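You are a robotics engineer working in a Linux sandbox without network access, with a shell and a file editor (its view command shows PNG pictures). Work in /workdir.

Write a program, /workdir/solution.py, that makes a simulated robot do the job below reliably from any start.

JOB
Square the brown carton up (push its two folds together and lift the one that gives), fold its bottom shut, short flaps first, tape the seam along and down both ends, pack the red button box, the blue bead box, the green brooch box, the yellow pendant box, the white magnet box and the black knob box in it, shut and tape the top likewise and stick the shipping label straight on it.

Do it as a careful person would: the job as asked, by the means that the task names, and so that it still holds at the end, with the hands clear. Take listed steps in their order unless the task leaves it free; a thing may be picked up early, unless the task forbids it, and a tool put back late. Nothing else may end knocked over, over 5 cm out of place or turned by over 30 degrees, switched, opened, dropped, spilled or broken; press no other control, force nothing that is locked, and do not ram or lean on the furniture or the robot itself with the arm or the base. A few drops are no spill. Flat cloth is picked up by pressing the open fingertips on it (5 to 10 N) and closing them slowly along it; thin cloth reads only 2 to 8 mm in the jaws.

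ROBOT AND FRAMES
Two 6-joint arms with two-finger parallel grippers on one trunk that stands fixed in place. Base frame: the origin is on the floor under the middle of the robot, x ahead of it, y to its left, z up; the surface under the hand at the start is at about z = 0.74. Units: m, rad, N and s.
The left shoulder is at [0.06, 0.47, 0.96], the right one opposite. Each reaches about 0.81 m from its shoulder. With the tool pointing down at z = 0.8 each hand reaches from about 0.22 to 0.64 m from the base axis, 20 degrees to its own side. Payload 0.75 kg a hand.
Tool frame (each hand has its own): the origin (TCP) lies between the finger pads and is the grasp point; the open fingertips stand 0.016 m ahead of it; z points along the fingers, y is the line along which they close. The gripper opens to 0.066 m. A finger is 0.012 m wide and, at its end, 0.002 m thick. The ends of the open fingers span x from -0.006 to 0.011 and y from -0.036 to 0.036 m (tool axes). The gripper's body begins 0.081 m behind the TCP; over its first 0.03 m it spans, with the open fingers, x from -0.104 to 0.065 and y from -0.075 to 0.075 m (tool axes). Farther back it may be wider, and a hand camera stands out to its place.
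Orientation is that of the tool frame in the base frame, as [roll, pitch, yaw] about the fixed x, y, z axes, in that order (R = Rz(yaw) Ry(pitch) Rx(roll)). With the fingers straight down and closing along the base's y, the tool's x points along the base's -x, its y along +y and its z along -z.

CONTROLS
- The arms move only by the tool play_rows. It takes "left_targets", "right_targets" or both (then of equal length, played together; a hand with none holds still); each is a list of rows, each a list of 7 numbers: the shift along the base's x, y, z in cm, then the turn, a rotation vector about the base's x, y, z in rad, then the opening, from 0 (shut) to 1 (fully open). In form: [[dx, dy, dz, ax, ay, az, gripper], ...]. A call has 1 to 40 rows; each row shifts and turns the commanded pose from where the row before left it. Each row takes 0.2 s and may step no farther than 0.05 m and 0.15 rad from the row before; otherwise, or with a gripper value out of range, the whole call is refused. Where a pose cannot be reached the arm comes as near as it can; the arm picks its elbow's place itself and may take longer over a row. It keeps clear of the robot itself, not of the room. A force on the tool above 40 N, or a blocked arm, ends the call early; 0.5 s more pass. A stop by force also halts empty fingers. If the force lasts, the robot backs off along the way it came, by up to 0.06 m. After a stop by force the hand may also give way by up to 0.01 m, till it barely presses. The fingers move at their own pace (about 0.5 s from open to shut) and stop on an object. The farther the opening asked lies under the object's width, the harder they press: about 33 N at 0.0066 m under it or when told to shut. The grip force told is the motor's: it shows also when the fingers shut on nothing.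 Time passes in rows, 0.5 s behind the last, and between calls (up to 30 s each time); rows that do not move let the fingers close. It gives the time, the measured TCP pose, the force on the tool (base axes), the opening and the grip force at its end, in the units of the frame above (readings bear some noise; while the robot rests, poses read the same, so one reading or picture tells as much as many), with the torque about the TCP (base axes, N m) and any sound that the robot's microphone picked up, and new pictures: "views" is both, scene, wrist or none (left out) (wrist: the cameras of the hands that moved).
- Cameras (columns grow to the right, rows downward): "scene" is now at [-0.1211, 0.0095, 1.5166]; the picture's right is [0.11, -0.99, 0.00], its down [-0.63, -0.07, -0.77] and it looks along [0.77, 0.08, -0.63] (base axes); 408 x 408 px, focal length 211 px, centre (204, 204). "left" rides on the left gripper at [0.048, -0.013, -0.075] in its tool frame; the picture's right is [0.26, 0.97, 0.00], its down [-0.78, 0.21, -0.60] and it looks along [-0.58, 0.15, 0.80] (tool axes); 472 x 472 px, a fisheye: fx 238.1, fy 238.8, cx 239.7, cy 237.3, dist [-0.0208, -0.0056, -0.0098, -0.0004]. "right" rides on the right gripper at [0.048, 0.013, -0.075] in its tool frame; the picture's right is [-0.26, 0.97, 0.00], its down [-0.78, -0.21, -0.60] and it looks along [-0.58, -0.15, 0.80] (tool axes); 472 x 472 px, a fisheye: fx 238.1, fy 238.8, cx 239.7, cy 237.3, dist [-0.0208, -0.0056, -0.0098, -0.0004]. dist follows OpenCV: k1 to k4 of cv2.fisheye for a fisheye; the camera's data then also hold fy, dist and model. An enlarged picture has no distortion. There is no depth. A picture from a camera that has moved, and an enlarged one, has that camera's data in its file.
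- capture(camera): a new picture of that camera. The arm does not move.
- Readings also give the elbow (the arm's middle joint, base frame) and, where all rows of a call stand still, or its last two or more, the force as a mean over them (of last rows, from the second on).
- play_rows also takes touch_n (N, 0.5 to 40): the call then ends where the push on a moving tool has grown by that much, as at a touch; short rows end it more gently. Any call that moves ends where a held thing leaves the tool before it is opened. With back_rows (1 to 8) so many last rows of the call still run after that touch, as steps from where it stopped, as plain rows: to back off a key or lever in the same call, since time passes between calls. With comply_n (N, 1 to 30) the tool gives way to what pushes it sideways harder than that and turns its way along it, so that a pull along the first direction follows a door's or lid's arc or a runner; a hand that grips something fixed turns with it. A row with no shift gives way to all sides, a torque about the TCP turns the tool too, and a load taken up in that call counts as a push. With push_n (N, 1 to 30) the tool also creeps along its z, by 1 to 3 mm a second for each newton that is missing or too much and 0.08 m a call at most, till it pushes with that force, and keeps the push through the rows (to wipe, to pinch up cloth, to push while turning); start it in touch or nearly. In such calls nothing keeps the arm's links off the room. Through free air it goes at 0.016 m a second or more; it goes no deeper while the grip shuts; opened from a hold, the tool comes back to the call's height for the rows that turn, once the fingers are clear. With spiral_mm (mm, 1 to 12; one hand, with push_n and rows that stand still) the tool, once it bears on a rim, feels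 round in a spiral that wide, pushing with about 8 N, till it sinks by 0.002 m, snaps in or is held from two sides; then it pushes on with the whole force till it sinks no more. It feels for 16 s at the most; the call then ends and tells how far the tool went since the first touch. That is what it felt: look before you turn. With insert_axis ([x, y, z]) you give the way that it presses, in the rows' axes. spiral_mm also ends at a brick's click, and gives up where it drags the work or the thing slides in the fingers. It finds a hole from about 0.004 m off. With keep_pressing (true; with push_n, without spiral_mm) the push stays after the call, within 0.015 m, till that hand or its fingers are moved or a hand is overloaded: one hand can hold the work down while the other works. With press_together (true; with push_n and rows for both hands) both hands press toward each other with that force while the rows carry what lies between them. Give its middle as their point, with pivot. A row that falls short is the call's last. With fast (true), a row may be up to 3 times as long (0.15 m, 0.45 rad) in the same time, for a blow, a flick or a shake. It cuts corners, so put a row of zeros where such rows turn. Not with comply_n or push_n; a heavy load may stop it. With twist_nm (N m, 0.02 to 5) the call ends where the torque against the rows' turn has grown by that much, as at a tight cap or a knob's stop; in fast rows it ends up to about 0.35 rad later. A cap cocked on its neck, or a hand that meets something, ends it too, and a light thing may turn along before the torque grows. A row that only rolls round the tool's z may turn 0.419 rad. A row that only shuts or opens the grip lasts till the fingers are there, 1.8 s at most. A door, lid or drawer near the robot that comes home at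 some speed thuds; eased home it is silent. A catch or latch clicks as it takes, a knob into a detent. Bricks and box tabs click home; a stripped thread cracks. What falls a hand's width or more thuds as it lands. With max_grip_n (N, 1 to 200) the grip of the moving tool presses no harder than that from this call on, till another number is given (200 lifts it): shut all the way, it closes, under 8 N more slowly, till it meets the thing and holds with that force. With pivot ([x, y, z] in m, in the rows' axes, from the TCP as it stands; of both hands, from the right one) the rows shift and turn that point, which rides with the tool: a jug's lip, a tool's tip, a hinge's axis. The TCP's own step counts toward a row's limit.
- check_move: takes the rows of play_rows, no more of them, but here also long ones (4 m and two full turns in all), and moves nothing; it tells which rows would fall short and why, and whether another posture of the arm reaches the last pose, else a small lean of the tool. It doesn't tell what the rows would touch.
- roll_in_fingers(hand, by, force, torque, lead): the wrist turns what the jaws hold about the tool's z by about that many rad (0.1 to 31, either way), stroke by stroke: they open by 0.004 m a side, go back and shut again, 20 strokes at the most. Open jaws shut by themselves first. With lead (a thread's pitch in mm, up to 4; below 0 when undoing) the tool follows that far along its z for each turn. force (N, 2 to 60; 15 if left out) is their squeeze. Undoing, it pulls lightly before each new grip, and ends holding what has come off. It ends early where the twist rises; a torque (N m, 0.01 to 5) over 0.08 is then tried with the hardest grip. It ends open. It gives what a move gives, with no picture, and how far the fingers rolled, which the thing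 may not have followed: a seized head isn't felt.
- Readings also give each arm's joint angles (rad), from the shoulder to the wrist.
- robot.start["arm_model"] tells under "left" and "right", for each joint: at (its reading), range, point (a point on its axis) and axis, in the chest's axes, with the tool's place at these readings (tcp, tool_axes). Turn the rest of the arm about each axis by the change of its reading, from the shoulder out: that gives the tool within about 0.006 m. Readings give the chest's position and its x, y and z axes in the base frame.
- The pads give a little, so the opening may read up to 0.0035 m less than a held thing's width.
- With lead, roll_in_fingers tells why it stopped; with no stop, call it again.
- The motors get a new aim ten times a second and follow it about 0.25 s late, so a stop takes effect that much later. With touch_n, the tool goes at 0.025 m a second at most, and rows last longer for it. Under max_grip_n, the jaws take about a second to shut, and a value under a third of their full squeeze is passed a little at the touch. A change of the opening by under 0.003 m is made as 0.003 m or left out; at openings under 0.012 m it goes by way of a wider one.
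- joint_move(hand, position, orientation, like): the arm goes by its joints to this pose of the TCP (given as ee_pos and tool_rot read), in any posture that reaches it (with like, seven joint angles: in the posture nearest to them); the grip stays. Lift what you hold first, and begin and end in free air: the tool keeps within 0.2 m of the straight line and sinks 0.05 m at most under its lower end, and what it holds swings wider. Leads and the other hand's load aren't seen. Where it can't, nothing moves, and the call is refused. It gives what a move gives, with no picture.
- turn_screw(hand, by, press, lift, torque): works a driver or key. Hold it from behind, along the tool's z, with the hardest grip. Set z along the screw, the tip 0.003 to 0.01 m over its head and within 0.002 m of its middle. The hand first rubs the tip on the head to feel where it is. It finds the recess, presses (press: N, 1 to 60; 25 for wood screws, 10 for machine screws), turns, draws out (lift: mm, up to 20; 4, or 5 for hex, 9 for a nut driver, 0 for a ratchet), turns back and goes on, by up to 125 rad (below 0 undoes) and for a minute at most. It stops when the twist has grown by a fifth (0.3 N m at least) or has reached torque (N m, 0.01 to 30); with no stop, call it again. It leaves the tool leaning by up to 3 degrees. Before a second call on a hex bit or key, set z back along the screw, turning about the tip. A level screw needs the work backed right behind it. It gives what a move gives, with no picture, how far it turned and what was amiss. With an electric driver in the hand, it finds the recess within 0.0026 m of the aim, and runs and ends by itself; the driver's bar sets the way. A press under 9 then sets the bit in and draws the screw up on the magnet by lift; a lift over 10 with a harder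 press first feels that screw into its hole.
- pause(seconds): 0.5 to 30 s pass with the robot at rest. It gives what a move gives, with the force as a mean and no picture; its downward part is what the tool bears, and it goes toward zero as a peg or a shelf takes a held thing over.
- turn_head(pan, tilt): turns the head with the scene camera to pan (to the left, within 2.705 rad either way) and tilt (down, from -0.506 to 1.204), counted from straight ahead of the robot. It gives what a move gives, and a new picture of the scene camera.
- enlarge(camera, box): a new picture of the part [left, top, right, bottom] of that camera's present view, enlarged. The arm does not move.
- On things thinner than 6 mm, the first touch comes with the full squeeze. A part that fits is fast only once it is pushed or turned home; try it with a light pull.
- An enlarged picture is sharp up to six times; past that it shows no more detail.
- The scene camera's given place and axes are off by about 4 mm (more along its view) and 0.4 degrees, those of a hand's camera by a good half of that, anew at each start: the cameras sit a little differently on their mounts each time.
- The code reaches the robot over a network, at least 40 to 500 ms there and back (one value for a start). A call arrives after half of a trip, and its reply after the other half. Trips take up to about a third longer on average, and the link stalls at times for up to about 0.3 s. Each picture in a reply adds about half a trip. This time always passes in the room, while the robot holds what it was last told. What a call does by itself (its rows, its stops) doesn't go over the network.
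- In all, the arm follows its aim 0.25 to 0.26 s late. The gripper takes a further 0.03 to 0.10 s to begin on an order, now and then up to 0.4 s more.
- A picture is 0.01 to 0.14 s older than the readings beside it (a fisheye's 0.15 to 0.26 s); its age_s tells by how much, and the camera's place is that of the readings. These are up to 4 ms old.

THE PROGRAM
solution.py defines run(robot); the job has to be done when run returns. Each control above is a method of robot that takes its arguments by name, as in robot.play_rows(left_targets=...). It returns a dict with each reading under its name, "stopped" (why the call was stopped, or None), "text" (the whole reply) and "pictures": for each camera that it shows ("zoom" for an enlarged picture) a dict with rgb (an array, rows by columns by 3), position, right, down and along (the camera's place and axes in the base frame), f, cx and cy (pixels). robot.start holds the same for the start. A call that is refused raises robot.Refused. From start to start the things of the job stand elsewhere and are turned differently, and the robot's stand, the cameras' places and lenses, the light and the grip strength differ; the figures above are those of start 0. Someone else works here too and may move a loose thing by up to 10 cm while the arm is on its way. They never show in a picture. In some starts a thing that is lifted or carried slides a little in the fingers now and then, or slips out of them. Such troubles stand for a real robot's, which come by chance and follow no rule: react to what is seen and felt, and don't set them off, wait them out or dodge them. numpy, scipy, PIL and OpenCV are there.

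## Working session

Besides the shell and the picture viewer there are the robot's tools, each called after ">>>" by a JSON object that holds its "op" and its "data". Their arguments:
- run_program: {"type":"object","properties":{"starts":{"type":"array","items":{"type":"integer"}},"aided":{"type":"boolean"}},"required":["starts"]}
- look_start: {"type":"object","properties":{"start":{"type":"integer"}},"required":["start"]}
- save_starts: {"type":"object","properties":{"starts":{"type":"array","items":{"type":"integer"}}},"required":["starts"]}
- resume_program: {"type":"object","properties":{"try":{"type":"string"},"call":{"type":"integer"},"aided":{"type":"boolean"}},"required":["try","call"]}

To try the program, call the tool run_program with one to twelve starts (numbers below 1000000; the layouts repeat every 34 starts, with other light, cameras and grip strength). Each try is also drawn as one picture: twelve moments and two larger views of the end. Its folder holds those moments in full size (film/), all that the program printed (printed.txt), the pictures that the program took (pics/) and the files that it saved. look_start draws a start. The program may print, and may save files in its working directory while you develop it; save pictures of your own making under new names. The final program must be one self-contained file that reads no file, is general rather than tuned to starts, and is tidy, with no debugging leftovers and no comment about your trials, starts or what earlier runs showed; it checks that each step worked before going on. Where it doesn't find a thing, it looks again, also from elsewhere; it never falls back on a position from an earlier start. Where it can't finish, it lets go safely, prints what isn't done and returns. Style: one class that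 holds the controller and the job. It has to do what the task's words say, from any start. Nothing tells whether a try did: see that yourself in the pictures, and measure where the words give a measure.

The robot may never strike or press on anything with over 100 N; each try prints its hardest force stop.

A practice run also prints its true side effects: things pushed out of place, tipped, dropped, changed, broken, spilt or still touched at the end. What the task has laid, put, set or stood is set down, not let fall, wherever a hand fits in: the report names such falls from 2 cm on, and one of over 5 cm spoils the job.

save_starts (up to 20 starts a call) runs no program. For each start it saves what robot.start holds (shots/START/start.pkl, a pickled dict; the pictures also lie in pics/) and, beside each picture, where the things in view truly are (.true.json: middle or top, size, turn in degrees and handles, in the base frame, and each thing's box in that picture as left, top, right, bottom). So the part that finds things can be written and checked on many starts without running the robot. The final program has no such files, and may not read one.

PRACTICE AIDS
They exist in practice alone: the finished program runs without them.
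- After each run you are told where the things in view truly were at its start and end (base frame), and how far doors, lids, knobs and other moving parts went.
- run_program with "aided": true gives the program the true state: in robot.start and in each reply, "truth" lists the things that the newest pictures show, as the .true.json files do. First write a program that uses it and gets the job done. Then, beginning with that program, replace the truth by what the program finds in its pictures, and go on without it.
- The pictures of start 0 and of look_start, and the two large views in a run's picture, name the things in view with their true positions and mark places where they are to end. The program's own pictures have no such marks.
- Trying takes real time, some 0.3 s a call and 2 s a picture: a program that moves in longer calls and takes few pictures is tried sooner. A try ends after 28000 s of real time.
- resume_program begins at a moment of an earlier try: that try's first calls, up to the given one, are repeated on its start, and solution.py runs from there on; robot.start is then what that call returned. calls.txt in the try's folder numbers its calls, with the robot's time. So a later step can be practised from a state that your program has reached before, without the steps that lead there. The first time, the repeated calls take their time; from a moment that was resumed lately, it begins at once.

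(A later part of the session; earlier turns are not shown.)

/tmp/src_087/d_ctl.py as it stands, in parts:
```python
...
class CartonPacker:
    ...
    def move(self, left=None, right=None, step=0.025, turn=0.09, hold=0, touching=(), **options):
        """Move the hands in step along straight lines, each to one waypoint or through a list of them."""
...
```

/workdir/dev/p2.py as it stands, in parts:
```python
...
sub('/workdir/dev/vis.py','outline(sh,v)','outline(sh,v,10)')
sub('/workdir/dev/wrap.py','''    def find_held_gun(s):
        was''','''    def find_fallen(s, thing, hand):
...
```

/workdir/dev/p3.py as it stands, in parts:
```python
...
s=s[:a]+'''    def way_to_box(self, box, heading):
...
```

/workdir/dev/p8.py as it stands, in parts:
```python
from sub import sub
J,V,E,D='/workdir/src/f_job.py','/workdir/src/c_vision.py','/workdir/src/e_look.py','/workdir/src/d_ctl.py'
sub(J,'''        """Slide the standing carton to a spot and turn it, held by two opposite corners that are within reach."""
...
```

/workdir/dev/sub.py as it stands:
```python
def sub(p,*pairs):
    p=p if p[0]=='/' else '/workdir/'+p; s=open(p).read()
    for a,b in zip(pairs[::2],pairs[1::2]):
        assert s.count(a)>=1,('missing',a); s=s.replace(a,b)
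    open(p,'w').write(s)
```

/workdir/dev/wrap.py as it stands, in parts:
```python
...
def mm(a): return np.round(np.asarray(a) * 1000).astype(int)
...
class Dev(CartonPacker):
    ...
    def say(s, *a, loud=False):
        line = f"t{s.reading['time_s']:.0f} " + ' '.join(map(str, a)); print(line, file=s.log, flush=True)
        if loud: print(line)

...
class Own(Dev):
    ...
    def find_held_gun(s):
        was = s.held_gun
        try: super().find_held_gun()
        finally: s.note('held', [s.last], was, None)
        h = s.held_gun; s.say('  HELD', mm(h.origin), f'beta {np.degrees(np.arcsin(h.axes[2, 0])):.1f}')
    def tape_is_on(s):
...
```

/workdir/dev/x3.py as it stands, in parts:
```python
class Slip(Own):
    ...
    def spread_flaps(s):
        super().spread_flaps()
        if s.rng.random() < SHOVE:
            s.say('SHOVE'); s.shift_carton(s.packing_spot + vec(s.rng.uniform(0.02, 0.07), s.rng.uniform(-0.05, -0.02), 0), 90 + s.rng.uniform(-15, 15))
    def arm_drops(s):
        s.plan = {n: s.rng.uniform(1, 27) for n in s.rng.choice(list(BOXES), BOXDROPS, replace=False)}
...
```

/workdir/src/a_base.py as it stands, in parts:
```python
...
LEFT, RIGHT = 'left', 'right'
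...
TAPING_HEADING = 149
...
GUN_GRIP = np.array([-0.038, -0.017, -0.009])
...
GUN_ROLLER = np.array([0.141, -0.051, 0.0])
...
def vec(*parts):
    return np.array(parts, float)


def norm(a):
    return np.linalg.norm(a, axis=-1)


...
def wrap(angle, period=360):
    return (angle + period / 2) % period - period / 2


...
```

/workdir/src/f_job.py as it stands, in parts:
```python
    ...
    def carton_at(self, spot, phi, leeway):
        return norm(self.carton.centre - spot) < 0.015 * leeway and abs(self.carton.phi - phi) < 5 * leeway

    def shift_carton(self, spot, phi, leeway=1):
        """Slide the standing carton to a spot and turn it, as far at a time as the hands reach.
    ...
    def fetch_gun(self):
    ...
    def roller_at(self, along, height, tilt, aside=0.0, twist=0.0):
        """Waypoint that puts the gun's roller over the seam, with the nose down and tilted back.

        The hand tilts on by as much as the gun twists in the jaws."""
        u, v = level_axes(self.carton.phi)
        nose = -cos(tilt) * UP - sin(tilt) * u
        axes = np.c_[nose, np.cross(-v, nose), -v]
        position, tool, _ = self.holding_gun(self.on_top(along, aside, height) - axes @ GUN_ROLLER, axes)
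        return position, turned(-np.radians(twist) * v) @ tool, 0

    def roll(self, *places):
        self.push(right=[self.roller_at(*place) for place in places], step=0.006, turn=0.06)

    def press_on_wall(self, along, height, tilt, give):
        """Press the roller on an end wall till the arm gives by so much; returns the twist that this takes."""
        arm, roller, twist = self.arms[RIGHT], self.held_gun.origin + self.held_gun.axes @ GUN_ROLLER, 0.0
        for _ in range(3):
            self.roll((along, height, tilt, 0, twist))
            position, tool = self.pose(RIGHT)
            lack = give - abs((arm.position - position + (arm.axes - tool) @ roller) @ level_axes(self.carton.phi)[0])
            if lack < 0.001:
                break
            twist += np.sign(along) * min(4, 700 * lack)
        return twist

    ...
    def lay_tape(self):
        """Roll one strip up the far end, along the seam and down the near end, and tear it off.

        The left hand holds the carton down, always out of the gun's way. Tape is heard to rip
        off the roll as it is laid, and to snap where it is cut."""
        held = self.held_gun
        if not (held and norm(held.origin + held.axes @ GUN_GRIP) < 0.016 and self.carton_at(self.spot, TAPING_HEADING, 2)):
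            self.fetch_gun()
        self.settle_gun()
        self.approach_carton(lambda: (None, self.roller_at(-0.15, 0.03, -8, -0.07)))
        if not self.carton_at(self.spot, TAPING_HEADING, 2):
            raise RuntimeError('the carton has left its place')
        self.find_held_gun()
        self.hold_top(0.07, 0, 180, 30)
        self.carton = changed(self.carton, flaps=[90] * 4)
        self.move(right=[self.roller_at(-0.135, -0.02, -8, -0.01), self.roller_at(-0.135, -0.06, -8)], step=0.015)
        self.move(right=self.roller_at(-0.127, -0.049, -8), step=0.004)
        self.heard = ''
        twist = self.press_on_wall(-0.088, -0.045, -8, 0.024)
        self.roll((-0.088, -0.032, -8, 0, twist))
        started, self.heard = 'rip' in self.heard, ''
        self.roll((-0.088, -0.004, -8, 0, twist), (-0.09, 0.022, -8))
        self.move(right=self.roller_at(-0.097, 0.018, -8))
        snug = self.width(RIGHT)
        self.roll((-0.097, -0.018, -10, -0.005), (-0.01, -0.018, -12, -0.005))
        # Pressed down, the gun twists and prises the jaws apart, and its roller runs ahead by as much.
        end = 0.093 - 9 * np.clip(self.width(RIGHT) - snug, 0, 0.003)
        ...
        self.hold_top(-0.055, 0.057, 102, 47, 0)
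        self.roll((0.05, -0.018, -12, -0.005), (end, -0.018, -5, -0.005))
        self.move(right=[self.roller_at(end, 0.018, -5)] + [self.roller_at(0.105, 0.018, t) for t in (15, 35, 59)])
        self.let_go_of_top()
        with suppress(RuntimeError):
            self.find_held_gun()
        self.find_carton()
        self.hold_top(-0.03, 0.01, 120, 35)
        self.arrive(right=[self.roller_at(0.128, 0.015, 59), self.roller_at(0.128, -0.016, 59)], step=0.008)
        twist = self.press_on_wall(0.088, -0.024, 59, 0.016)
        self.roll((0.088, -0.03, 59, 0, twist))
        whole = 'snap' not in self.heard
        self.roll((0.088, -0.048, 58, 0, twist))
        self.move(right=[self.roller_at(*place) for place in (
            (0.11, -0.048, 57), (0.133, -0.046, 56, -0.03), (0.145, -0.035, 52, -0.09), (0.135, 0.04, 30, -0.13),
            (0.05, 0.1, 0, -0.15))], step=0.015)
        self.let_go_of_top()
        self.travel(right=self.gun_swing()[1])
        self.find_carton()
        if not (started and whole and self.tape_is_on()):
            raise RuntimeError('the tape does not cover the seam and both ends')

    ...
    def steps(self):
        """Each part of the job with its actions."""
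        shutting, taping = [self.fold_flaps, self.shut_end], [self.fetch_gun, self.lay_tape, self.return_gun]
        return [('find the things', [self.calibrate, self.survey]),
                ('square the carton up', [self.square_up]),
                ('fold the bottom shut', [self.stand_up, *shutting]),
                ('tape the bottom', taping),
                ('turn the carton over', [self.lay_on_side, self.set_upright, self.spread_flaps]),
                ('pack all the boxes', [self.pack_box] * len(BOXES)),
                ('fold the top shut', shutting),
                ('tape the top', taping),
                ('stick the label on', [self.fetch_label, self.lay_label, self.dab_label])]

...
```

View /workdir/v.png

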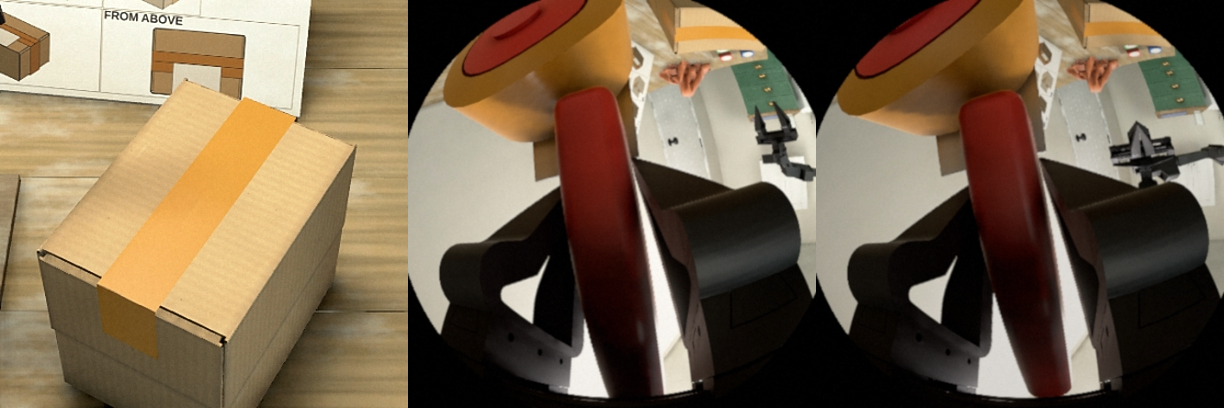

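```bash
cd /workdir && cat > dev/p9.py <<'EOF'
from sub import sub
J='/workdir/src/f_job.py'
sub(J,'''    def press_on_wall(self, along, height, tilt, give):
        """Press the roller on an end wall till the arm gives by so much; returns the twist that this takes."""
        arm, roller, twist = self.arms[RIGHT], self.held_gun.origin + self.held_gun.axes @ GUN_ROLLER, 0.0
''','''    def press_on_wall(self, along, height, tilt, twist, give):
        """Twist the roller onto an end wall till the arm gives by so much; returns the twist that this takes."""
        arm, roller = self.arms[RIGHT], self.held_gun.origin + self.held_gun.axes @ GUN_ROLLER
''','''        The hand tilts on by as much as the gun twists in the jaws."""''','''        A twist tilts the hand farther than the gun, which presses the roller on."""''',
'press_on_wall(-0.088, -0.045, -8, 0.024)','press_on_wall(-0.088, -0.045, -8, 0, 0.024)',
'''self.roller_at(0.128, -0.016, 59)], step=0.008)
        twist = self.press_on_wall(0.088, -0.024, 59, 0.016)
        self.roll((0.088, -0.03, 59, 0, twist))
        whole = 'snap' not in self.heard
        self.roll((0.088, -0.048, 58, 0, twist))
        self.move(right=[self.roller_at(*place) for place in (
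            (0.11, -0.048, 57), (0.133, -0.046, 56, -0.03), (0.145, -0.035, 52, -0.09), (0.135, 0.04, 30, -0.13),
''','''self.roller_at(0.128, -0.024, 59)], step=0.008)
        twist = self.press_on_wall(0.109, -0.032, 57, 10, 0.016)
        self.roll((0.109, -0.04, 57, 0, twist))
        whole = 'snap' not in self.heard
        self.roll((0.109, -0.056, 57, 0, twist))
        self.move(right=[self.roller_at(*place) for place in (
            (0.116, -0.054, 57), (0.133, -0.048, 56, -0.03), (0.145, -0.035, 52, -0.09), (0.135, 0.04, 30, -0.13),
''','''        held = self.held_gun
        if not (held and norm(held.origin + held.axes @ GUN_GRIP) < 0.016 and self.carton_at(self.spot, TAPING_HEADING, 2)):
            self.fetch_gun()
''','''        self.fetch_gun()
''','[self.fetch_gun, self.lay_tape, self.return_gun]','[self.lay_tape, self.return_gun]')
sub('/workdir/dev/wrap.py',"""s.say('  HELD', mm(h.origin),""","""s.say('  HELD', s.reading['right_grasp_force'], mm(h.origin),""")
sub('/workdir/dev/x3.py',"""s.say('SHOVE'); s.shift_carton(s.packing_spot + vec(s.rng.uniform(0.02, 0.07), s.rng.uniform(-0.05, -0.02), 0), 90 + s.rng.uniform(-15, 15))""",
"""s.say('SHOVE')
            with suppress(RuntimeError): s.shift_carton(s.packing_spot + vec(s.rng.uniform(0.03, 0.1), s.rng.uniform(-0.05, -0.0), 0), 90 + s.rng.uniform(-15, 15))""")
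EOF
cd dev && python3 p9.py && cd ..; ./mk.sh "LAST=99" && timeout 550 python3 dev/mock2.py 19 0 2>&1 | grep "lay_tape\|press_on\|FAIL\|calls"; ./mk.sh "CLASS='Slip'; BOXDROPS=0; GUNDROP=(0,0); SHOVE=0.4; LIMIT=7200" dev/x3.py
```

```text
19 717 s 379 calls 82 pics; 0 716 s 379 calls 82 pics; 
lay_tape:1611/roll q5 right 19:0.125 0:0.148 (2)
lay_tape:1612/move q5 right 19:0.180 0:0.204 (2)
press_on_wall:1562/roll arms 19:0.007 0:0.007 (2)
lay_tape:1620/roll arms 19:0.007 0:0.007 (2)
lay_tape:1622/roll arms 0:0.007 19:0.007 (2)
lay_tape:1618/arrive -laden r 0:-0.541 19:-0.525 (2)
lay_tape:1622/roll things right 0:0.008 19:0.008 (2)
lay_tape:1623/move things right 0:0.011 19:0.011 (2)
lay_tape:1612/move -laden r 0:-0.527 (1)
press_on_wall:1562/roll -laden r 0:-0.539 (1)
lay_tape:1620/roll -laden r 0:-0.535 (1)
lay_tape:1622/roll -laden r 0:-0.535 (1)
lay_tape:1623/move -laden r 0:-0.535 (1)
```

>>> {"op": "run_program", "data": {"starts": [41,45,47,49,102,103,106,108,110,116], "aided": true}}

```text
start 41: the program ran to its end; ended at 1111 s after 545 calls; force stops 1, the hardest at 48 N; side effects: none; picture: runs/090_start41/film.png
truly, at the start (base frame, m): brown carton middle [0.381, 0.035, 0.742], turned -79.0 degrees; red button box middle [0.33, 0.325, 0.769], turned -87.0 degrees; brown carton inside top [0.34, 0.027, 0.818], turned -79.0 degrees; blue bead box middle [0.33, 0.231, 0.769], turned -94.0 degrees; green brooch box middle [0.42, 0.325, 0.769], turned -89.0 degrees; yellow pendant box middle [0.42, 0.231, 0.769], turned -87.0 degrees; white magnet box middle [0.51, 0.325, 0.769], turned -94.0 degrees; black knob box middle [0.51, 0.231, 0.769], turned -89.0 degrees; shipping label middle [0.449, -0.467, 0.827], turned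 -92.0 degrees; brown carton left wall middle [0.376, 0.065, 0.748], turned to 2.0 degrees (shut 90.0, open 0.0); brown carton left bottom flap middle [0.295, 0.049, 0.748], turned to 0.0 degrees (shut 90.0, open 0.0); brown carton front bottom flap middle [0.297, 0.019, 0.742], turned to 0.0 degrees (shut 90.0, open 0.0); brown carton back wall middle [0.41, -0.112, 0.751], turned to 178.0 degrees (shut 90.0, open 0.0); brown carton back bottom flap middle [0.325, -0.128, 0.751], turned to 0.0 degrees (shut 90.0, open 0.0); brown carton left top flap middle [0.457, 0.081, 0.748], turned to 0.0 degrees (shut 90.0, open 0.0); brown carton front top flap middle [0.466, 0.052, 0.742], turned to 0.0 degrees (shut 90.0, open 0.0)
truly, at the end (base frame, m): brown carton middle [0.45, 0.058, 0.79], turned -29.0 degrees; blue bead box middle [0.492, -0.011, 0.764], turned 62.0 degrees; black knob box middle [0.397, -0.04, 0.76], turned -118.0 degrees; shipping label middle [0.402, -0.033, 0.84], turned -120.0 degrees; order board middle [0.42, 0.278, 0.746], turned -90.0 degrees; brown carton back top flap middle [0.397, -0.044, 0.838], turned to 90.3 degrees (shut 90.0, open 0.0); red tape gun middle [0.467, -0.329, 0.781], turned -3.0 degrees; brown carton back wall middle [0.378, -0.077, 0.79], turned to 90.7 degrees (shut 90.0, open 0.0); brown carton right top flap middle [0.475, -0.043, 0.834], turned to 90.0 degrees (shut 90.0, open 0.0); tape board middle [0.457, -0.396, 0.746], turned -92.0 degrees; brown carton left top flap middle [0.354, 0.024, 0.834], turned to 90.0 degrees (shut 90.0, open 0.0); brown carton right wall middle [0.508, -0.061, 0.79], turned to 89.3 degrees (shut 90.0, open 0.0); brown carton front top flap middle [0.432, 0.025, 0.838], turned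 to 90.2 degrees (shut 90.0, open 0.0); label feeder middle [0.475, -0.469, 0.789], turned -92.0 degrees; brown carton left wall middle [0.321, 0.042, 0.79], turned to 89.3 degrees (shut 90.0, open 0.0); orange t-shirt middle [0.659, 0.521, 0.775], its own corners (two of the hem, then the upper outer ends) [[0.579, 0.526, 0.742], [0.656, 0.545, 0.741], [0.676, 0.421, 0.741], [0.599, 0.593, 0.743]], the middle of its top edge [0.752, 0.469, 0.742], 18% lying open
truly, parts that move: brown carton left wall turns from 90 (shut) to 0 (open) degrees: 2 at the start, 2 to 135 on the way, 89.3 at the end; brown carton left bottom flap turns from 90 (shut) to 0 (open) degrees: 0 at the start, 0 to 106.6 on the way, 89.7 at the end; brown carton front bottom flap turns from 90 (shut) to 0 (open) degrees: 0 at the start, -0.4 to 90.3 on the way, 90 at the end; brown carton back wall turns from 90 (shut) to 0 (open) degrees: 178 at the start, 45 to 178 on the way, 90.7 at the end; brown carton back bottom flap turns from 90 (shut) to 0 (open) degrees: 0 at the start, -1.7 to 90.3 on the way, 90 at the end; brown carton left top flap turns from 90 (shut) to 0 (open) degrees: 0 at the start, 0 to 107.8 on the way, 90 at the end; brown carton front top flap turns from 90 (shut) to 0 (open) degrees: 0 at the start, -67.8 to 90.3 on the way, 90.2 at the end; brown carton back top flap turns from 90 (shut) to 0 (open) degrees: 0 at the start, -67.6 to 90.3 on the way, 90.3 at the end
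t587 STOP pick_box:1716/arrive stopped in row 2 (left hand): the force on the tool passed its limit at 48 N (the readings are from after the stop); the commanded pose is now the mea
t587 RETRY stopped in row 2 (left hand): the force on the tool passed its limit at 48 N (the readings ['pack_box:1809', 'fetch_box:1779']
t1110 END upr [414  -9] phi151 th91 f[90 90 90 90] tilt[1 1 1] age0 real 2074

start 45: the program ran to its end; ended at 1118 s after 549 calls; force stops 0; side effects: none; picture: runs/090_start45/film.png
truly, at the start (base frame, m): brown carton middle [0.41, 0.029, 0.742], turned -92.0 degrees; red button box middle [0.451, 0.433, 0.769], turned 179.0 degrees; brown carton inside top [0.367, 0.031, 0.818], turned -92.0 degrees; blue bead box middle [0.357, 0.44, 0.769], turned 172.0 degrees; green brooch box middle [0.445, 0.344, 0.769], turned 177.0 degrees; yellow pendant box middle [0.351, 0.35, 0.769], turned 179.0 degrees; white magnet box middle [0.439, 0.254, 0.769], turned 172.0 degrees; black knob box middle [0.345, 0.26, 0.769], turned 177.0 degrees; shipping label middle [0.45, -0.476, 0.827], turned -84.0 degrees; brown carton front bottom flap middle [0.323, 0.033, 0.742], turned to 0.0 degrees (shut 90.0, open 0.0); brown carton left bottom flap middle [0.328, 0.063, 0.748], turned to 0.0 degrees (shut 90.0, open 0.0); brown carton back bottom flap middle [0.317, -0.117, 0.751], turned to 0.0 degrees (shut 90.0, open 0.0); brown carton left wall middle [0.411, 0.06, 0.748], turned to 2.0 degrees (shut 90.0, open 0.0); brown carton back wall middle [0.403, -0.12, 0.751], turned to 178.0 degrees (shut 90.0, open 0.0); brown carton front top flap middle [0.496, 0.026, 0.742], turned to 0.0 degrees (shut 90.0, open 0.0); brown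 carton left top flap middle [0.493, 0.056, 0.748], turned to 0.0 degrees (shut 90.0, open 0.0)
truly, at the end (base frame, m): brown carton middle [0.456, 0.058, 0.79], turned -29.0 degrees; black knob box middle [0.404, -0.042, 0.76], turned 152.0 degrees; shipping label middle [0.406, -0.028, 0.84], turned -118.0 degrees; red tape gun middle [0.464, -0.33, 0.781], turned 4.0 degrees; brown carton back top flap middle [0.403, -0.044, 0.838], turned to 90.3 degrees (shut 90.0, open 0.0); order board middle [0.398, 0.347, 0.746], turned 176.0 degrees; brown carton back wall middle [0.385, -0.078, 0.79], turned to 91.2 degrees (shut 90.0, open 0.0); brown carton right top flap middle [0.48, -0.043, 0.834], turned to 90.0 degrees (shut 90.0, open 0.0); tape board middle [0.447, -0.404, 0.746], turned -84.0 degrees; brown carton right wall middle [0.514, -0.061, 0.79], turned to 88.8 degrees (shut 90.0, open 0.0); brown carton left top flap middle [0.361, 0.024, 0.834], turned to 90.0 degrees (shut 90.0, open 0.0); brown carton front top flap middle [0.438, 0.025, 0.838], turned to 90.2 degrees (shut 90.0, open 0.0); label feeder middle [0.476, -0.473, 0.789], turned -84.0 degrees; brown carton left wall middle [0.327, 0.042, 0.79], turned to 88.8 degrees (shut 90.0, open 0.0); orange t-shirt middle [0.659, 0.521, 0.775], its own corners (two of the hem, then the upper outer ends) [[0.579, 0.526, 0.742], [0.656, 0.545, 0.741], [0.676, 0.421, 0.741], [0.599, 0.593, 0.743]], the middle of its top edge [0.752, 0.469, 0.742], 18% lying open
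truly, parts that move: brown carton front bottom flap turns from 90 (shut) to 0 (open) degrees: 0 at the start, 0 to 90.3 on the way, 90 at the end; brown carton left bottom flap turns from 90 (shut) to 0 (open) degrees: 0 at the start, 0 to 105 on the way, 89.7 at the end; brown carton back bottom flap turns from 90 (shut) to 0 (open) degrees: 0 at the start, -1.7 to 90.3 on the way, 90 at the end; brown carton left wall turns from 90 (shut) to 0 (open) degrees: 2 at the start, 2 to 135 on the way, 88.8 at the end; brown carton back wall turns from 90 (shut) to 0 (open) degrees: 178 at the start, 45 to 178 on the way, 91.2 at the end; brown carton front top flap turns from 90 (shut) to 0 (open) degrees: 0 at the start, -70.5 to 90.3 on the way, 90.2 at the end; brown carton left top flap turns from 90 (shut) to 0 (open) degrees: 0 at the start, 0 to 106.7 on the way, 90 at the end; brown carton back top flap turns from 90 (shut) to 0 (open) degrees: 0 at the start, -60.6 to 90.3 on the way, 90.3 at the end
t387 RETRY the tape does not cover the seam and both ends ['lay_tape:1630']
t1118 END upr [420 -10] phi151 th91 f[90 90 90 90] tilt[1 1 1] age0 real 2181

start 47: the program ran to its end; ended at 864 s after 449 calls; force stops 0; side effects: none; picture: runs/090_start47/film.png
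truly, at the start (base frame, m): brown carton middle [0.387, 0.061, 0.742], turned -72.0 degrees; red button box middle [0.388, 0.477, 0.769], turned -176.0 degrees; brown carton inside top [0.347, 0.048, 0.818], turned -72.0 degrees; blue bead box middle [0.294, 0.475, 0.769], turned 177.0 degrees; green brooch box middle [0.389, 0.387, 0.769], turned -178.0 degrees; yellow pendant box middle [0.295, 0.385, 0.769], turned -176.0 degrees; white magnet box middle [0.391, 0.297, 0.769], turned 177.0 degrees; black knob box middle [0.297, 0.295, 0.769], turned -178.0 degrees; shipping label middle [0.396, -0.475, 0.827], turned -94.0 degrees; brown carton front bottom flap middle [0.305, 0.035, 0.742], turned to 0.0 degrees (shut 90.0, open 0.0); brown carton left bottom flap middle [0.299, 0.065, 0.748], turned to 0.0 degrees (shut 90.0, open 0.0); brown carton left wall middle [0.378, 0.09, 0.748], turned to 2.0 degrees (shut 90.0, open 0.0); brown carton back bottom flap middle [0.35, -0.108, 0.751], turned to 0.0 degrees (shut 90.0, open 0.0); brown carton back wall middle [0.432, -0.082, 0.751], turned to 178.0 degrees (shut 90.0, open 0.0); brown carton front top flap middle [0.469, 0.087, 0.742], turned to 0.0 degrees (shut 90.0, open 0.0); brown carton left top flap middle [0.457, 0.115, 0.748], turned to 0.0 degrees (shut 90.0, open 0.0)
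truly, at the end (base frame, m): brown carton middle [0.329, -0.01, 0.79], turned -90.0 degrees; red button box middle [0.388, 0.477, 0.769], turned -176.0 degrees; blue bead box middle [0.294, 0.475, 0.769], turned 177.0 degrees; green brooch box middle [0.389, 0.387, 0.769], turned -178.0 degrees; yellow pendant box middle [0.295, 0.385, 0.769], turned -176.0 degrees; white magnet box middle [0.391, 0.297, 0.769], turned 177.0 degrees; black knob box middle [0.297, 0.295, 0.769], turned -178.0 degrees; shipping label middle [0.396, -0.475, 0.827], turned -94.0 degrees; brown carton right top flap middle [0.253, -0.12, 0.872], turned to 1.0 degrees (shut 90.0, open 0.0); red tape gun middle [0.414, -0.329, 0.781], turned -4.0 degrees; brown carton left top flap middle [0.252, 0.093, 0.872], turned to 1.2 degrees (shut 90.0, open 0.0); brown carton front top flap middle [0.329, -0.01, 0.876], turned to 1.2 degrees (shut 90.0, open 0.0); brown carton right wall middle [0.253, -0.12, 0.79], turned to 87.4 degrees (shut 90.0, open 0.0); order board middle [0.342, 0.386, 0.746], turned -179.0 degrees; tape board middle [0.406, -0.404, 0.746], turned -94.0 degrees; label feeder middle [0.422, -0.477, 0.789], turned -94.0 degrees
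truly, parts that move: brown carton front bottom flap turns from 90 (shut) to 0 (open) degrees: 0 at the start, 0 to 90.3 on the way, 90.1 at the end; brown carton left bottom flap turns from 90 (shut) to 0 (open) degrees: 0 at the start, 0 to 106.3 on the way, 89.8 at the end; brown carton left wall turns from 90 (shut) to 0 (open) degrees: 2 at the start, 2 to 135 on the way, 87.4 at the end; brown carton back bottom flap turns from 90 (shut) to 0 (open) degrees: 0 at the start, -1.6 to 90.3 on the way, 90.3 at the end; brown carton back wall turns from 90 (shut) to 0 (open) degrees: 178 at the start, 45 to 178 on the way, 92.6 at the end; brown carton front top flap turns from 90 (shut) to 0 (open) degrees: 0 at the start, -1.7 to 3.3 on the way, 1.2 at the end; brown carton left top flap turns from 90 (shut) to 0 (open) degrees: 0 at the start, 0 to 2.1 on the way, 1.2 at the end; brown carton back top flap turns from 90 (shut) to 0 (open) degrees: 0 at the start, -0.4 to 1.3 on the way, 0.7 at the end
t589 RETRY the carton does not go to its place ['spread_flaps:2159', 'spread_flaps:1679']
t675 RETRY the carton does not go to its place ['spread_flaps:2159', 'spread_flaps:1679']
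t761 RETRY the carton does not go to its place ['spread_flaps:2159', 'spread_flaps:1679']
t849 RETRY the carton does not go to its place ['spread_flaps:2159', 'spread_flaps:1679']
t864 FAILED 10 RuntimeError('the carton does not go to its place') ['spread_flaps:2159', 'spread_flaps:1679', 'shift_carton:1405'] upr [252 -13] phi90 th93 f[-1  1  1  1] tilt[0 1 1] age15

start 49: the program ran to its end; ended at 876 s after 454 calls; force stops 0; side effects: none; picture: runs/090_start49/film.png
truly, at the start (base frame, m): brown carton middle [0.42, 0.195, 0.742], turned -104.0 degrees; red button box middle [0.373, 0.4, 0.769], turned 2.0 degrees; brown carton inside top [0.379, 0.206, 0.818], turned -104.0 degrees; blue bead box middle [0.467, 0.4, 0.769], turned -5.0 degrees; green brooch box middle [0.373, 0.49, 0.769], turned 0.0 degrees; yellow pendant box middle [0.467, 0.49, 0.769], turned 2.0 degrees; white magnet box middle [0.374, 0.58, 0.769], turned -5.0 degrees; black knob box middle [0.468, 0.58, 0.769], turned 0.0 degrees; shipping label middle [0.479, -0.375, 0.827], turned -88.0 degrees; brown carton back bottom flap middle [0.299, 0.071, 0.751], turned to 0.0 degrees (shut 90.0, open 0.0); brown carton back wall middle [0.383, 0.05, 0.751], turned to 178.0 degrees (shut 90.0, open 0.0); order board middle [0.42, 0.49, 0.746], turned -1.0 degrees; brown carton back top flap middle [0.467, 0.029, 0.751], turned to 0.0 degrees (shut 90.0, open 0.0); brown carton front bottom flap middle [0.336, 0.217, 0.742], turned to 0.0 degrees (shut 90.0, open 0.0); brown carton left bottom flap middle [0.348, 0.245, 0.748], turned to 0.0 degrees (shut 90.0, open 0.0); brown carton left wall middle [0.428, 0.224, 0.748], turned to 2.0 degrees (shut 90.0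, open 0.0)
truly, at the end (base frame, m): brown carton middle [0.449, 0.05, 0.79], turned -29.0 degrees; black knob box middle [0.393, -0.052, 0.76], turned -27.0 degrees; shipping label middle [0.399, -0.039, 0.84], turned -121.0 degrees; brown carton back top flap middle [0.395, -0.052, 0.838], turned to 90.3 degrees (shut 90.0, open 0.0); red tape gun middle [0.491, -0.231, 0.781], turned 2.0 degrees; brown carton back wall middle [0.376, -0.085, 0.79], turned to 91.0 degrees (shut 90.0, open 0.0); brown carton right top flap middle [0.472, -0.052, 0.834], turned to 90.0 degrees (shut 90.0, open 0.0); label feeder middle [0.505, -0.375, 0.789], turned -88.0 degrees; tape board middle [0.482, -0.303, 0.746], turned -88.0 degrees; brown carton right wall middle [0.506, -0.07, 0.79], turned to 89.0 degrees (shut 90.0, open 0.0); brown carton left top flap middle [0.353, 0.016, 0.834], turned to 90.0 degrees (shut 90.0, open 0.0); brown carton front top flap middle [0.431, 0.017, 0.838], turned to 90.3 degrees (shut 90.0, open 0.0); order board middle [0.42, 0.49, 0.746], turned -1.0 degrees; brown carton left wall middle [0.32, 0.035, 0.79], turned to 89.0 degrees (shut 90.0, open 0.0); carton leaflet middle [0.695, 0.17, 0.873], turned -99.0 degrees
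truly, parts that move: brown carton back bottom flap turns from 90 (shut) to 0 (open) degrees: 0 at the start, -1.7 to 90.3 on the way, 90 at the end; brown carton back wall turns from 90 (shut) to 0 (open) degrees: 178 at the start, 45 to 178 on the way, 91 at the end; brown carton back top flap turns from 90 (shut) to 0 (open) degrees: 0 at the start, -60.1 to 90.3 on the way, 90.3 at the end; brown carton front bottom flap turns from 90 (shut) to 0 (open) degrees: 0 at the start, -0.5 to 90.3 on the way, 90 at the end; brown carton left bottom flap turns from 90 (shut) to 0 (open) degrees: 0 at the start, 0 to 110.4 on the way, 89.7 at the end; brown carton left wall turns from 90 (shut) to 0 (open) degrees: 2 at the start, 2 to 135 on the way, 89 at the end; brown carton left top flap turns from 90 (shut) to 0 (open) degrees: 0 at the start, -1.5 to 107.6 on the way, 90 at the end; brown carton front top flap turns from 90 (shut) to 0 (open) degrees: 0 at the start, -69.2 to 90.3 on the way, 90.3 at the end
t875 END upr [413 -17] phi151 th91 f[90 90 90 90] tilt[1 0 1] age0 real 1744

start 102: the program ran to its end; ended at 1029 s after 506 calls; force stops 0; side effects: none; picture: runs/090_start102/film.png
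truly, at the start (base frame, m): red button box middle [0.393, 0.474, 0.769], turned -82.0 degrees; brown carton inside top [0.462, 0.195, 0.818], turned -105.0 degrees; blue bead box middle [0.402, 0.381, 0.769], turned -89.0 degrees; green brooch box middle [0.483, 0.483, 0.769], turned -84.0 degrees; yellow pendant box middle [0.492, 0.389, 0.769], turned -82.0 degrees; white magnet box middle [0.572, 0.491, 0.769], turned -89.0 degrees; black knob box middle [0.581, 0.398, 0.769], turned -84.0 degrees; shipping label middle [0.493, -0.32, 0.827], turned -87.0 degrees; brown carton back bottom flap middle [0.381, 0.062, 0.751], turned to 0.0 degrees (shut 90.0, open 0.0); brown carton back wall middle [0.464, 0.039, 0.751], turned to 178.0 degrees (shut 90.0, open 0.0); brown carton back top flap middle [0.548, 0.017, 0.751], turned to 0.0 degrees (shut 90.0, open 0.0); brown carton front bottom flap middle [0.419, 0.206, 0.742], turned to 0.0 degrees (shut 90.0, open 0.0); red tape gun middle [0.49, -0.173, 0.781], turned 3.0 degrees; brown carton left bottom flap middle [0.431, 0.234, 0.748], turned to 0.0 degrees (shut 90.0, open 0.0); brown carton left wall middle [0.511, 0.213, 0.748], turned to 2.0 degrees (shut 90.0, open 0.0); brown carton front top flap middle [0.586, 0.162, 0.742], turned to 0.0 degrees (shut 90.0, open 0.0)
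truly, at the end (base frame, m): brown carton middle [0.456, 0.083, 0.79], turned -30.0 degrees; black knob box middle [0.401, -0.018, 0.76], turned -119.0 degrees; shipping label middle [0.408, -0.013, 0.84], turned -121.0 degrees; label feeder middle [0.519, -0.319, 0.789], turned -87.0 degrees; red tape gun middle [0.498, -0.18, 0.781], turned 3.0 degrees; brown carton back top flap middle [0.4, -0.019, 0.838], turned to 90.3 degrees (shut 90.0, open 0.0); tape board middle [0.495, -0.248, 0.746], turned -87.0 degrees; brown carton left top flap middle [0.359, 0.05, 0.834], turned to 90.0 degrees (shut 90.0, open 0.0); brown carton front top flap middle [0.437, 0.05, 0.838], turned to 90.2 degrees (shut 90.0, open 0.0); brown carton back wall middle [0.381, -0.052, 0.79], turned to 91.0 degrees (shut 90.0, open 0.0); brown carton right top flap middle [0.478, -0.019, 0.834], turned to 90.0 degrees (shut 90.0, open 0.0); brown carton left wall middle [0.326, 0.069, 0.79], turned to 89.0 degrees (shut 90.0, open 0.0); order board middle [0.487, 0.436, 0.746], turned -85.0 degrees; brown carton right wall middle [0.511, -0.038, 0.79], turned to 89.0 degrees (shut 90.0, open 0.0)
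truly, parts that move: brown carton back bottom flap turns from 90 (shut) to 0 (open) degrees: 0 at the start, -1.6 to 90.3 on the way, 90 at the end; brown carton back wall turns from 90 (shut) to 0 (open) degrees: 178 at the start, 45 to 178 on the way, 91 at the end; brown carton back top flap turns from 90 (shut) to 0 (open) degrees: 0 at the start, -67.3 to 90.4 on the way, 90.3 at the end; brown carton front bottom flap turns from 90 (shut) to 0 (open) degrees: 0 at the start, 0 to 90.3 on the way, 90 at the end; brown carton left bottom flap turns from 90 (shut) to 0 (open) degrees: 0 at the start, 0 to 106.6 on the way, 89.7 at the end; brown carton left wall turns from 90 (shut) to 0 (open) degrees: 2 at the start, 2 to 135 on the way, 89 at the end; brown carton front top flap turns from 90 (shut) to 0 (open) degrees: 0 at the start, -68.1 to 90.3 on the way, 90.2 at the end; brown carton left top flap turns from 90 (shut) to 0 (open) degrees: 0 at the start, 0 to 104.4 on the way, 90 at the end
t654 AGAIN white magnet box 1
t1028 END upr [419  15] phi150 th91 f[90 90 90 90] tilt[0 1 1] age0 real 1950

start 103: the program ran to its end; ended at 1174 s after 515 calls; force stops 0; side effects: none; picture: runs/090_start103/film.png
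truly, at the start (base frame, m): brown carton middle [0.449, 0.073, 0.742], turned -122.0 degrees; red button box middle [0.467, 0.457, 0.769], turned -177.0 degrees; brown carton inside top [0.413, 0.095, 0.818], turned -122.0 degrees; blue bead box middle [0.373, 0.457, 0.769], turned 176.0 degrees; green brooch box middle [0.467, 0.367, 0.769], turned -179.0 degrees; yellow pendant box middle [0.373, 0.367, 0.769], turned -177.0 degrees; white magnet box middle [0.467, 0.277, 0.769], turned 176.0 degrees; black knob box middle [0.373, 0.277, 0.769], turned -179.0 degrees; shipping label middle [0.445, -0.469, 0.827], turned -86.0 degrees; order board middle [0.42, 0.367, 0.746], turned 180.0 degrees; brown carton back bottom flap middle [0.297, -0.01, 0.751], turned to 0.0 degrees (shut 90.0, open 0.0); brown carton back wall middle [0.371, -0.055, 0.751], turned to 178.0 degrees (shut 90.0, open 0.0); brown carton back top flap middle [0.444, -0.1, 0.751], turned to 0.0 degrees (shut 90.0, open 0.0); brown carton front bottom flap middle [0.376, 0.118, 0.742], turned to 0.0 degrees (shut 90.0, open 0.0); brown carton left bottom flap middle [0.395, 0.142, 0.748], turned to 0.0 degrees (shut 90.0, open 0.0); brown carton left wall middle [0.465, 0.098, 0.748], turned to 2.0 degrees (shut 90.0, open 0.0)
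truly, at the end (base frame, m): brown carton middle [0.453, 0.061, 0.79], turned -30.0 degrees; black knob box middle [0.401, -0.038, 0.76], turned 151.0 degrees; shipping label middle [0.405, -0.027, 0.84], turned -120.0 degrees; red tape gun middle [0.447, -0.329, 0.781], turned 2.0 degrees; brown carton back top flap middle [0.397, -0.041, 0.838], turned to 90.2 degrees (shut 90.0, open 0.0); order board middle [0.42, 0.367, 0.746], turned 180.0 degrees; brown carton back wall middle [0.378, -0.074, 0.79], turned to 91.3 degrees (shut 90.0, open 0.0); brown carton right top flap middle [0.474, -0.042, 0.834], turned to 89.9 degrees (shut 90.0, open 0.0); tape board middle [0.445, -0.397, 0.746], turned -86.0 degrees; brown carton right wall middle [0.508, -0.06, 0.79], turned to 88.7 degrees (shut 90.0, open 0.0); brown carton left top flap middle [0.357, 0.029, 0.834], turned to 89.9 degrees (shut 90.0, open 0.0); brown carton front top flap middle [0.434, 0.028, 0.838], turned to 90.2 degrees (shut 90.0, open 0.0); label feeder middle [0.471, -0.467, 0.789], turned -86.0 degrees; brown carton left wall middle [0.323, 0.047, 0.79], turned to 88.7 degrees (shut 90.0, open 0.0); orange t-shirt middle [0.659, 0.521, 0.775], its own corners (two of the hem, then the upper outer ends) [[0.579, 0.526, 0.742], [0.656, 0.545, 0.741], [0.676, 0.422, 0.741], [0.599, 0.593, 0.743]], the middle of its top edge [0.752, 0.469, 0.742], 18% lying open
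truly, parts that move: brown carton back bottom flap turns from 90 (shut) to 0 (open) degrees: 0 at the start, -1.7 to 90.3 on the way, 90 at the end; brown carton back wall turns from 90 (shut) to 0 (open) degrees: 178 at the start, 45 to 178 on the way, 91.3 at the end; brown carton back top flap turns from 90 (shut) to 0 (open) degrees: 0 at the start, -74.6 to 90.3 on the way, 90.2 at the end; brown carton front bottom flap turns from 90 (shut) to 0 (open) degrees: 0 at the start, -0.8 to 90.3 on the way, 90 at the end; brown carton left bottom flap turns from 90 (shut) to 0 (open) degrees: 0 at the start, 0 to 106.5 on the way, 89.7 at the end; brown carton left wall turns from 90 (shut) to 0 (open) degrees: 2 at the start, 2 to 135 on the way, 88.7 at the end; brown carton left top flap turns from 90 (shut) to 0 (open) degrees: 0 at the start, 0 to 104.3 on the way, 89.9 at the end; brown carton front top flap turns from 90 (shut) to 0 (open) degrees: 0 at the start, -71 to 90.3 on the way, 90.2 at the end
t658 RETRY the yellow pendant box is not in the hand ['pack_box:1809', 'fetch_box:1779']
t1172 END upr [415  -6] phi150 th91 f[90 90 90 90] tilt[1 0 1] age0 real 2160

start 106: the program ran to its end; ended at 1273 s after 545 calls; force stops 0; side effects: none; picture: runs/090_start106/film.png
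truly, at the start (base frame, m): brown carton middle [0.466, 0.1, 0.742], turned -90.0 degrees; red button box middle [0.395, 0.397, 0.769], turned -87.0 degrees; brown carton inside top [0.423, 0.1, 0.818], turned -90.0 degrees; blue bead box middle [0.395, 0.303, 0.769], turned -94.0 degrees; green brooch box middle [0.485, 0.397, 0.769], turned -89.0 degrees; yellow pendant box middle [0.485, 0.303, 0.769], turned -87.0 degrees; white magnet box middle [0.575, 0.397, 0.769], turned -94.0 degrees; black knob box middle [0.575, 0.303, 0.769], turned -89.0 degrees; shipping label middle [0.5, -0.407, 0.827], turned -90.0 degrees; brown carton back bottom flap middle [0.379, -0.05, 0.751], turned to 0.0 degrees (shut 90.0, open 0.0); brown carton front bottom flap middle [0.379, 0.1, 0.742], turned to 0.0 degrees (shut 90.0, open 0.0); brown carton back wall middle [0.466, -0.05, 0.751], turned to 178.0 degrees (shut 90.0, open 0.0); brown carton left bottom flap middle [0.383, 0.13, 0.748], turned to 0.0 degrees (shut 90.0, open 0.0); brown carton left wall middle [0.465, 0.13, 0.748], turned to 2.0 degrees (shut 90.0, open 0.0); order board middle [0.485, 0.35, 0.746], turned -90.0 degrees; brown carton back top flap middle [0.552, -0.05, 0.751], turned to 0.0 degrees (shut 90.0, open 0.0)
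truly, at the end (base frame, m): brown carton middle [0.453, 0.073, 0.79], turned -30.0 degrees; black knob box middle [0.403, -0.028, 0.76], turned -119.0 degrees; shipping label middle [0.408, -0.019, 0.84], turned -121.0 degrees; brown carton back top flap middle [0.399, -0.029, 0.838], turned to 90.3 degrees (shut 90.0, open 0.0); red tape gun middle [0.515, -0.261, 0.781], turned 1.0 degrees; brown carton back wall middle [0.38, -0.062, 0.79], turned to 91.6 degrees (shut 90.0, open 0.0); order board middle [0.485, 0.35, 0.746], turned -90.0 degrees; brown carton right top flap middle [0.476, -0.03, 0.834], turned to 90.0 degrees (shut 90.0, open 0.0); brown carton left top flap middle [0.358, 0.04, 0.834], turned to 90.0 degrees (shut 90.0, open 0.0); tape board middle [0.505, -0.335, 0.746], turned -90.0 degrees; brown carton front top flap middle [0.434, 0.04, 0.838], turned to 90.3 degrees (shut 90.0, open 0.0); label feeder middle [0.526, -0.407, 0.789], turned -90.0 degrees; brown carton left wall middle [0.324, 0.059, 0.79], turned to 88.4 degrees (shut 90.0, open 0.0); brown carton right wall middle [0.509, -0.048, 0.79], turned to 88.4 degrees (shut 90.0, open 0.0)
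truly, parts that move: brown carton back bottom flap turns from 90 (shut) to 0 (open) degrees: 0 at the start, -1.7 to 90.3 on the way, 90 at the end; brown carton front bottom flap turns from 90 (shut) to 0 (open) degrees: 0 at the start, -0.3 to 90.3 on the way, 90 at the end; brown carton back wall turns from 90 (shut) to 0 (open) degrees: 178 at the start, 45 to 178 on the way, 91.6 at the end; brown carton left bottom flap turns from 90 (shut) to 0 (open) degrees: 0 at the start, 0 to 101.4 on the way, 89.7 at the end; brown carton left wall turns from 90 (shut) to 0 (open) degrees: 2 at the start, 2 to 135 on the way, 88.4 at the end; brown carton back top flap turns from 90 (shut) to 0 (open) degrees: 0 at the start, -72.6 to 90.3 on the way, 90.3 at the end; brown carton left top flap turns from 90 (shut) to 0 (open) degrees: 0 at the start, 0 to 103.9 on the way, 90 at the end; brown carton front top flap turns from 90 (shut) to 0 (open) degrees: 0 at the start, -69.7 to 90.3 on the way, 90.3 at the end
t681 RETRY the green brooch box is not in the hand ['pack_box:1809', 'fetch_box:1779']
t855 STOP pick_box:1723/move stopped in row 5 (left hand): the held thing left the tool; the commanded pose is now the measured one
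t855 RETRY stopped in row 5 (left hand): the held thing left the tool; the commanded pose is now the  ['pack_box:1809', 'fetch_box:1779']
t1271 END upr [417   5] phi150 th92 f[90 90 90 90] tilt[1 1 1] age0 real 2250

start 108: the program ran to its end; ended at 999 s after 501 calls; force stops 0; side effects: none; picture: runs/090_start108/film.png
truly, at the start (base frame, m): brown carton middle [0.447, 0.056, 0.742], turned -103.0 degrees; red button box middle [0.396, 0.338, 0.769], turned -82.0 degrees; brown carton inside top [0.406, 0.065, 0.818], turned -103.0 degrees; blue bead box middle [0.404, 0.244, 0.769], turned -89.0 degrees; green brooch box middle [0.485, 0.346, 0.769], turned -84.0 degrees; yellow pendant box middle [0.494, 0.252, 0.769], turned -82.0 degrees; white magnet box middle [0.575, 0.354, 0.769], turned -89.0 degrees; black knob box middle [0.583, 0.261, 0.769], turned -84.0 degrees; shipping label middle [0.483, -0.435, 0.827], turned -91.0 degrees; brown carton back bottom flap middle [0.329, -0.07, 0.751], turned to 0.0 degrees (shut 90.0, open 0.0); brown carton back wall middle [0.413, -0.09, 0.751], turned to 178.0 degrees (shut 90.0, open 0.0); brown carton front bottom flap middle [0.363, 0.075, 0.742], turned to 0.0 degrees (shut 90.0, open 0.0); brown carton left bottom flap middle [0.374, 0.104, 0.748], turned to 0.0 degrees (shut 90.0, open 0.0); brown carton left wall middle [0.454, 0.085, 0.748], turned to 2.0 degrees (shut 90.0, open 0.0); brown carton back top flap middle [0.497, -0.11, 0.751], turned to 0.0 degrees (shut 90.0, open 0.0); brown carton front top flap middle [0.531, 0.036, 0.742], turned to 0.0 degrees (shut 90.0, open 0.0)
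truly, at the end (base frame, m): brown carton middle [0.461, 0.059, 0.79], turned -29.0 degrees; white magnet box middle [0.407, -0.043, 0.76], turned -117.0 degrees; shipping label middle [0.411, -0.032, 0.84], turned -121.0 degrees; brown carton back top flap middle [0.407, -0.043, 0.838], turned to 90.3 degrees (shut 90.0, open 0.0); red tape gun middle [0.495, -0.289, 0.781], turned -1.0 degrees; brown carton back wall middle [0.388, -0.076, 0.79], turned to 91.0 degrees (shut 90.0, open 0.0); brown carton right top flap middle [0.484, -0.042, 0.834], turned to 90.0 degrees (shut 90.0, open 0.0); order board middle [0.489, 0.303, 0.746], turned -86.0 degrees; tape board middle [0.489, -0.363, 0.746], turned -91.0 degrees; brown carton right wall middle [0.518, -0.061, 0.79], turned to 89.0 degrees (shut 90.0, open 0.0); label feeder middle [0.509, -0.435, 0.789], turned -91.0 degrees; brown carton left top flap middle [0.365, 0.026, 0.834], turned to 90.0 degrees (shut 90.0, open 0.0); brown carton front top flap middle [0.442, 0.026, 0.838], turned to 90.2 degrees (shut 90.0, open 0.0); brown carton left wall middle [0.331, 0.044, 0.79], turned to 89.0 degrees (shut 90.0, open 0.0)
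truly, parts that move: brown carton back bottom flap turns from 90 (shut) to 0 (open) degrees: 0 at the start, -1.7 to 90.3 on the way, 90 at the end; brown carton back wall turns from 90 (shut) to 0 (open) degrees: 178 at the start, 45 to 178 on the way, 91 at the end; brown carton front bottom flap turns from 90 (shut) to 0 (open) degrees: 0 at the start, -0.2 to 90.3 on the way, 90 at the end; brown carton left bottom flap turns from 90 (shut) to 0 (open) degrees: 0 at the start, 0 to 107.6 on the way, 89.7 at the end; brown carton left wall turns from 90 (shut) to 0 (open) degrees: 2 at the start, 2 to 135 on the way, 89 at the end; brown carton back top flap turns from 90 (shut) to 0 (open) degrees: 0 at the start, -70.8 to 90.3 on the way, 90.3 at the end; brown carton front top flap turns from 90 (shut) to 0 (open) degrees: 0 at the start, -71.3 to 90.3 on the way, 90.2 at the end; brown carton left top flap turns from 90 (shut) to 0 (open) degrees: 0 at the start, 0 to 107.1 on the way, 90 at the end
t618 AGAIN black knob box 1
t622 AGAIN black knob box 2
t627 AGAIN black knob box 3
t627 RETRY the black knob box cannot be found ['pack_box:1809', 'fetch_box:1779']
t998 END upr [425  -8] phi151 th91 f[90 90 90 90] tilt[1 1 1] age0 real 1881

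start 110: the program ran to its end; ended at 519 s after 273 calls; force stops 3, the hardest at 40 N; side effects: none; picture: runs/090_start110/film.png
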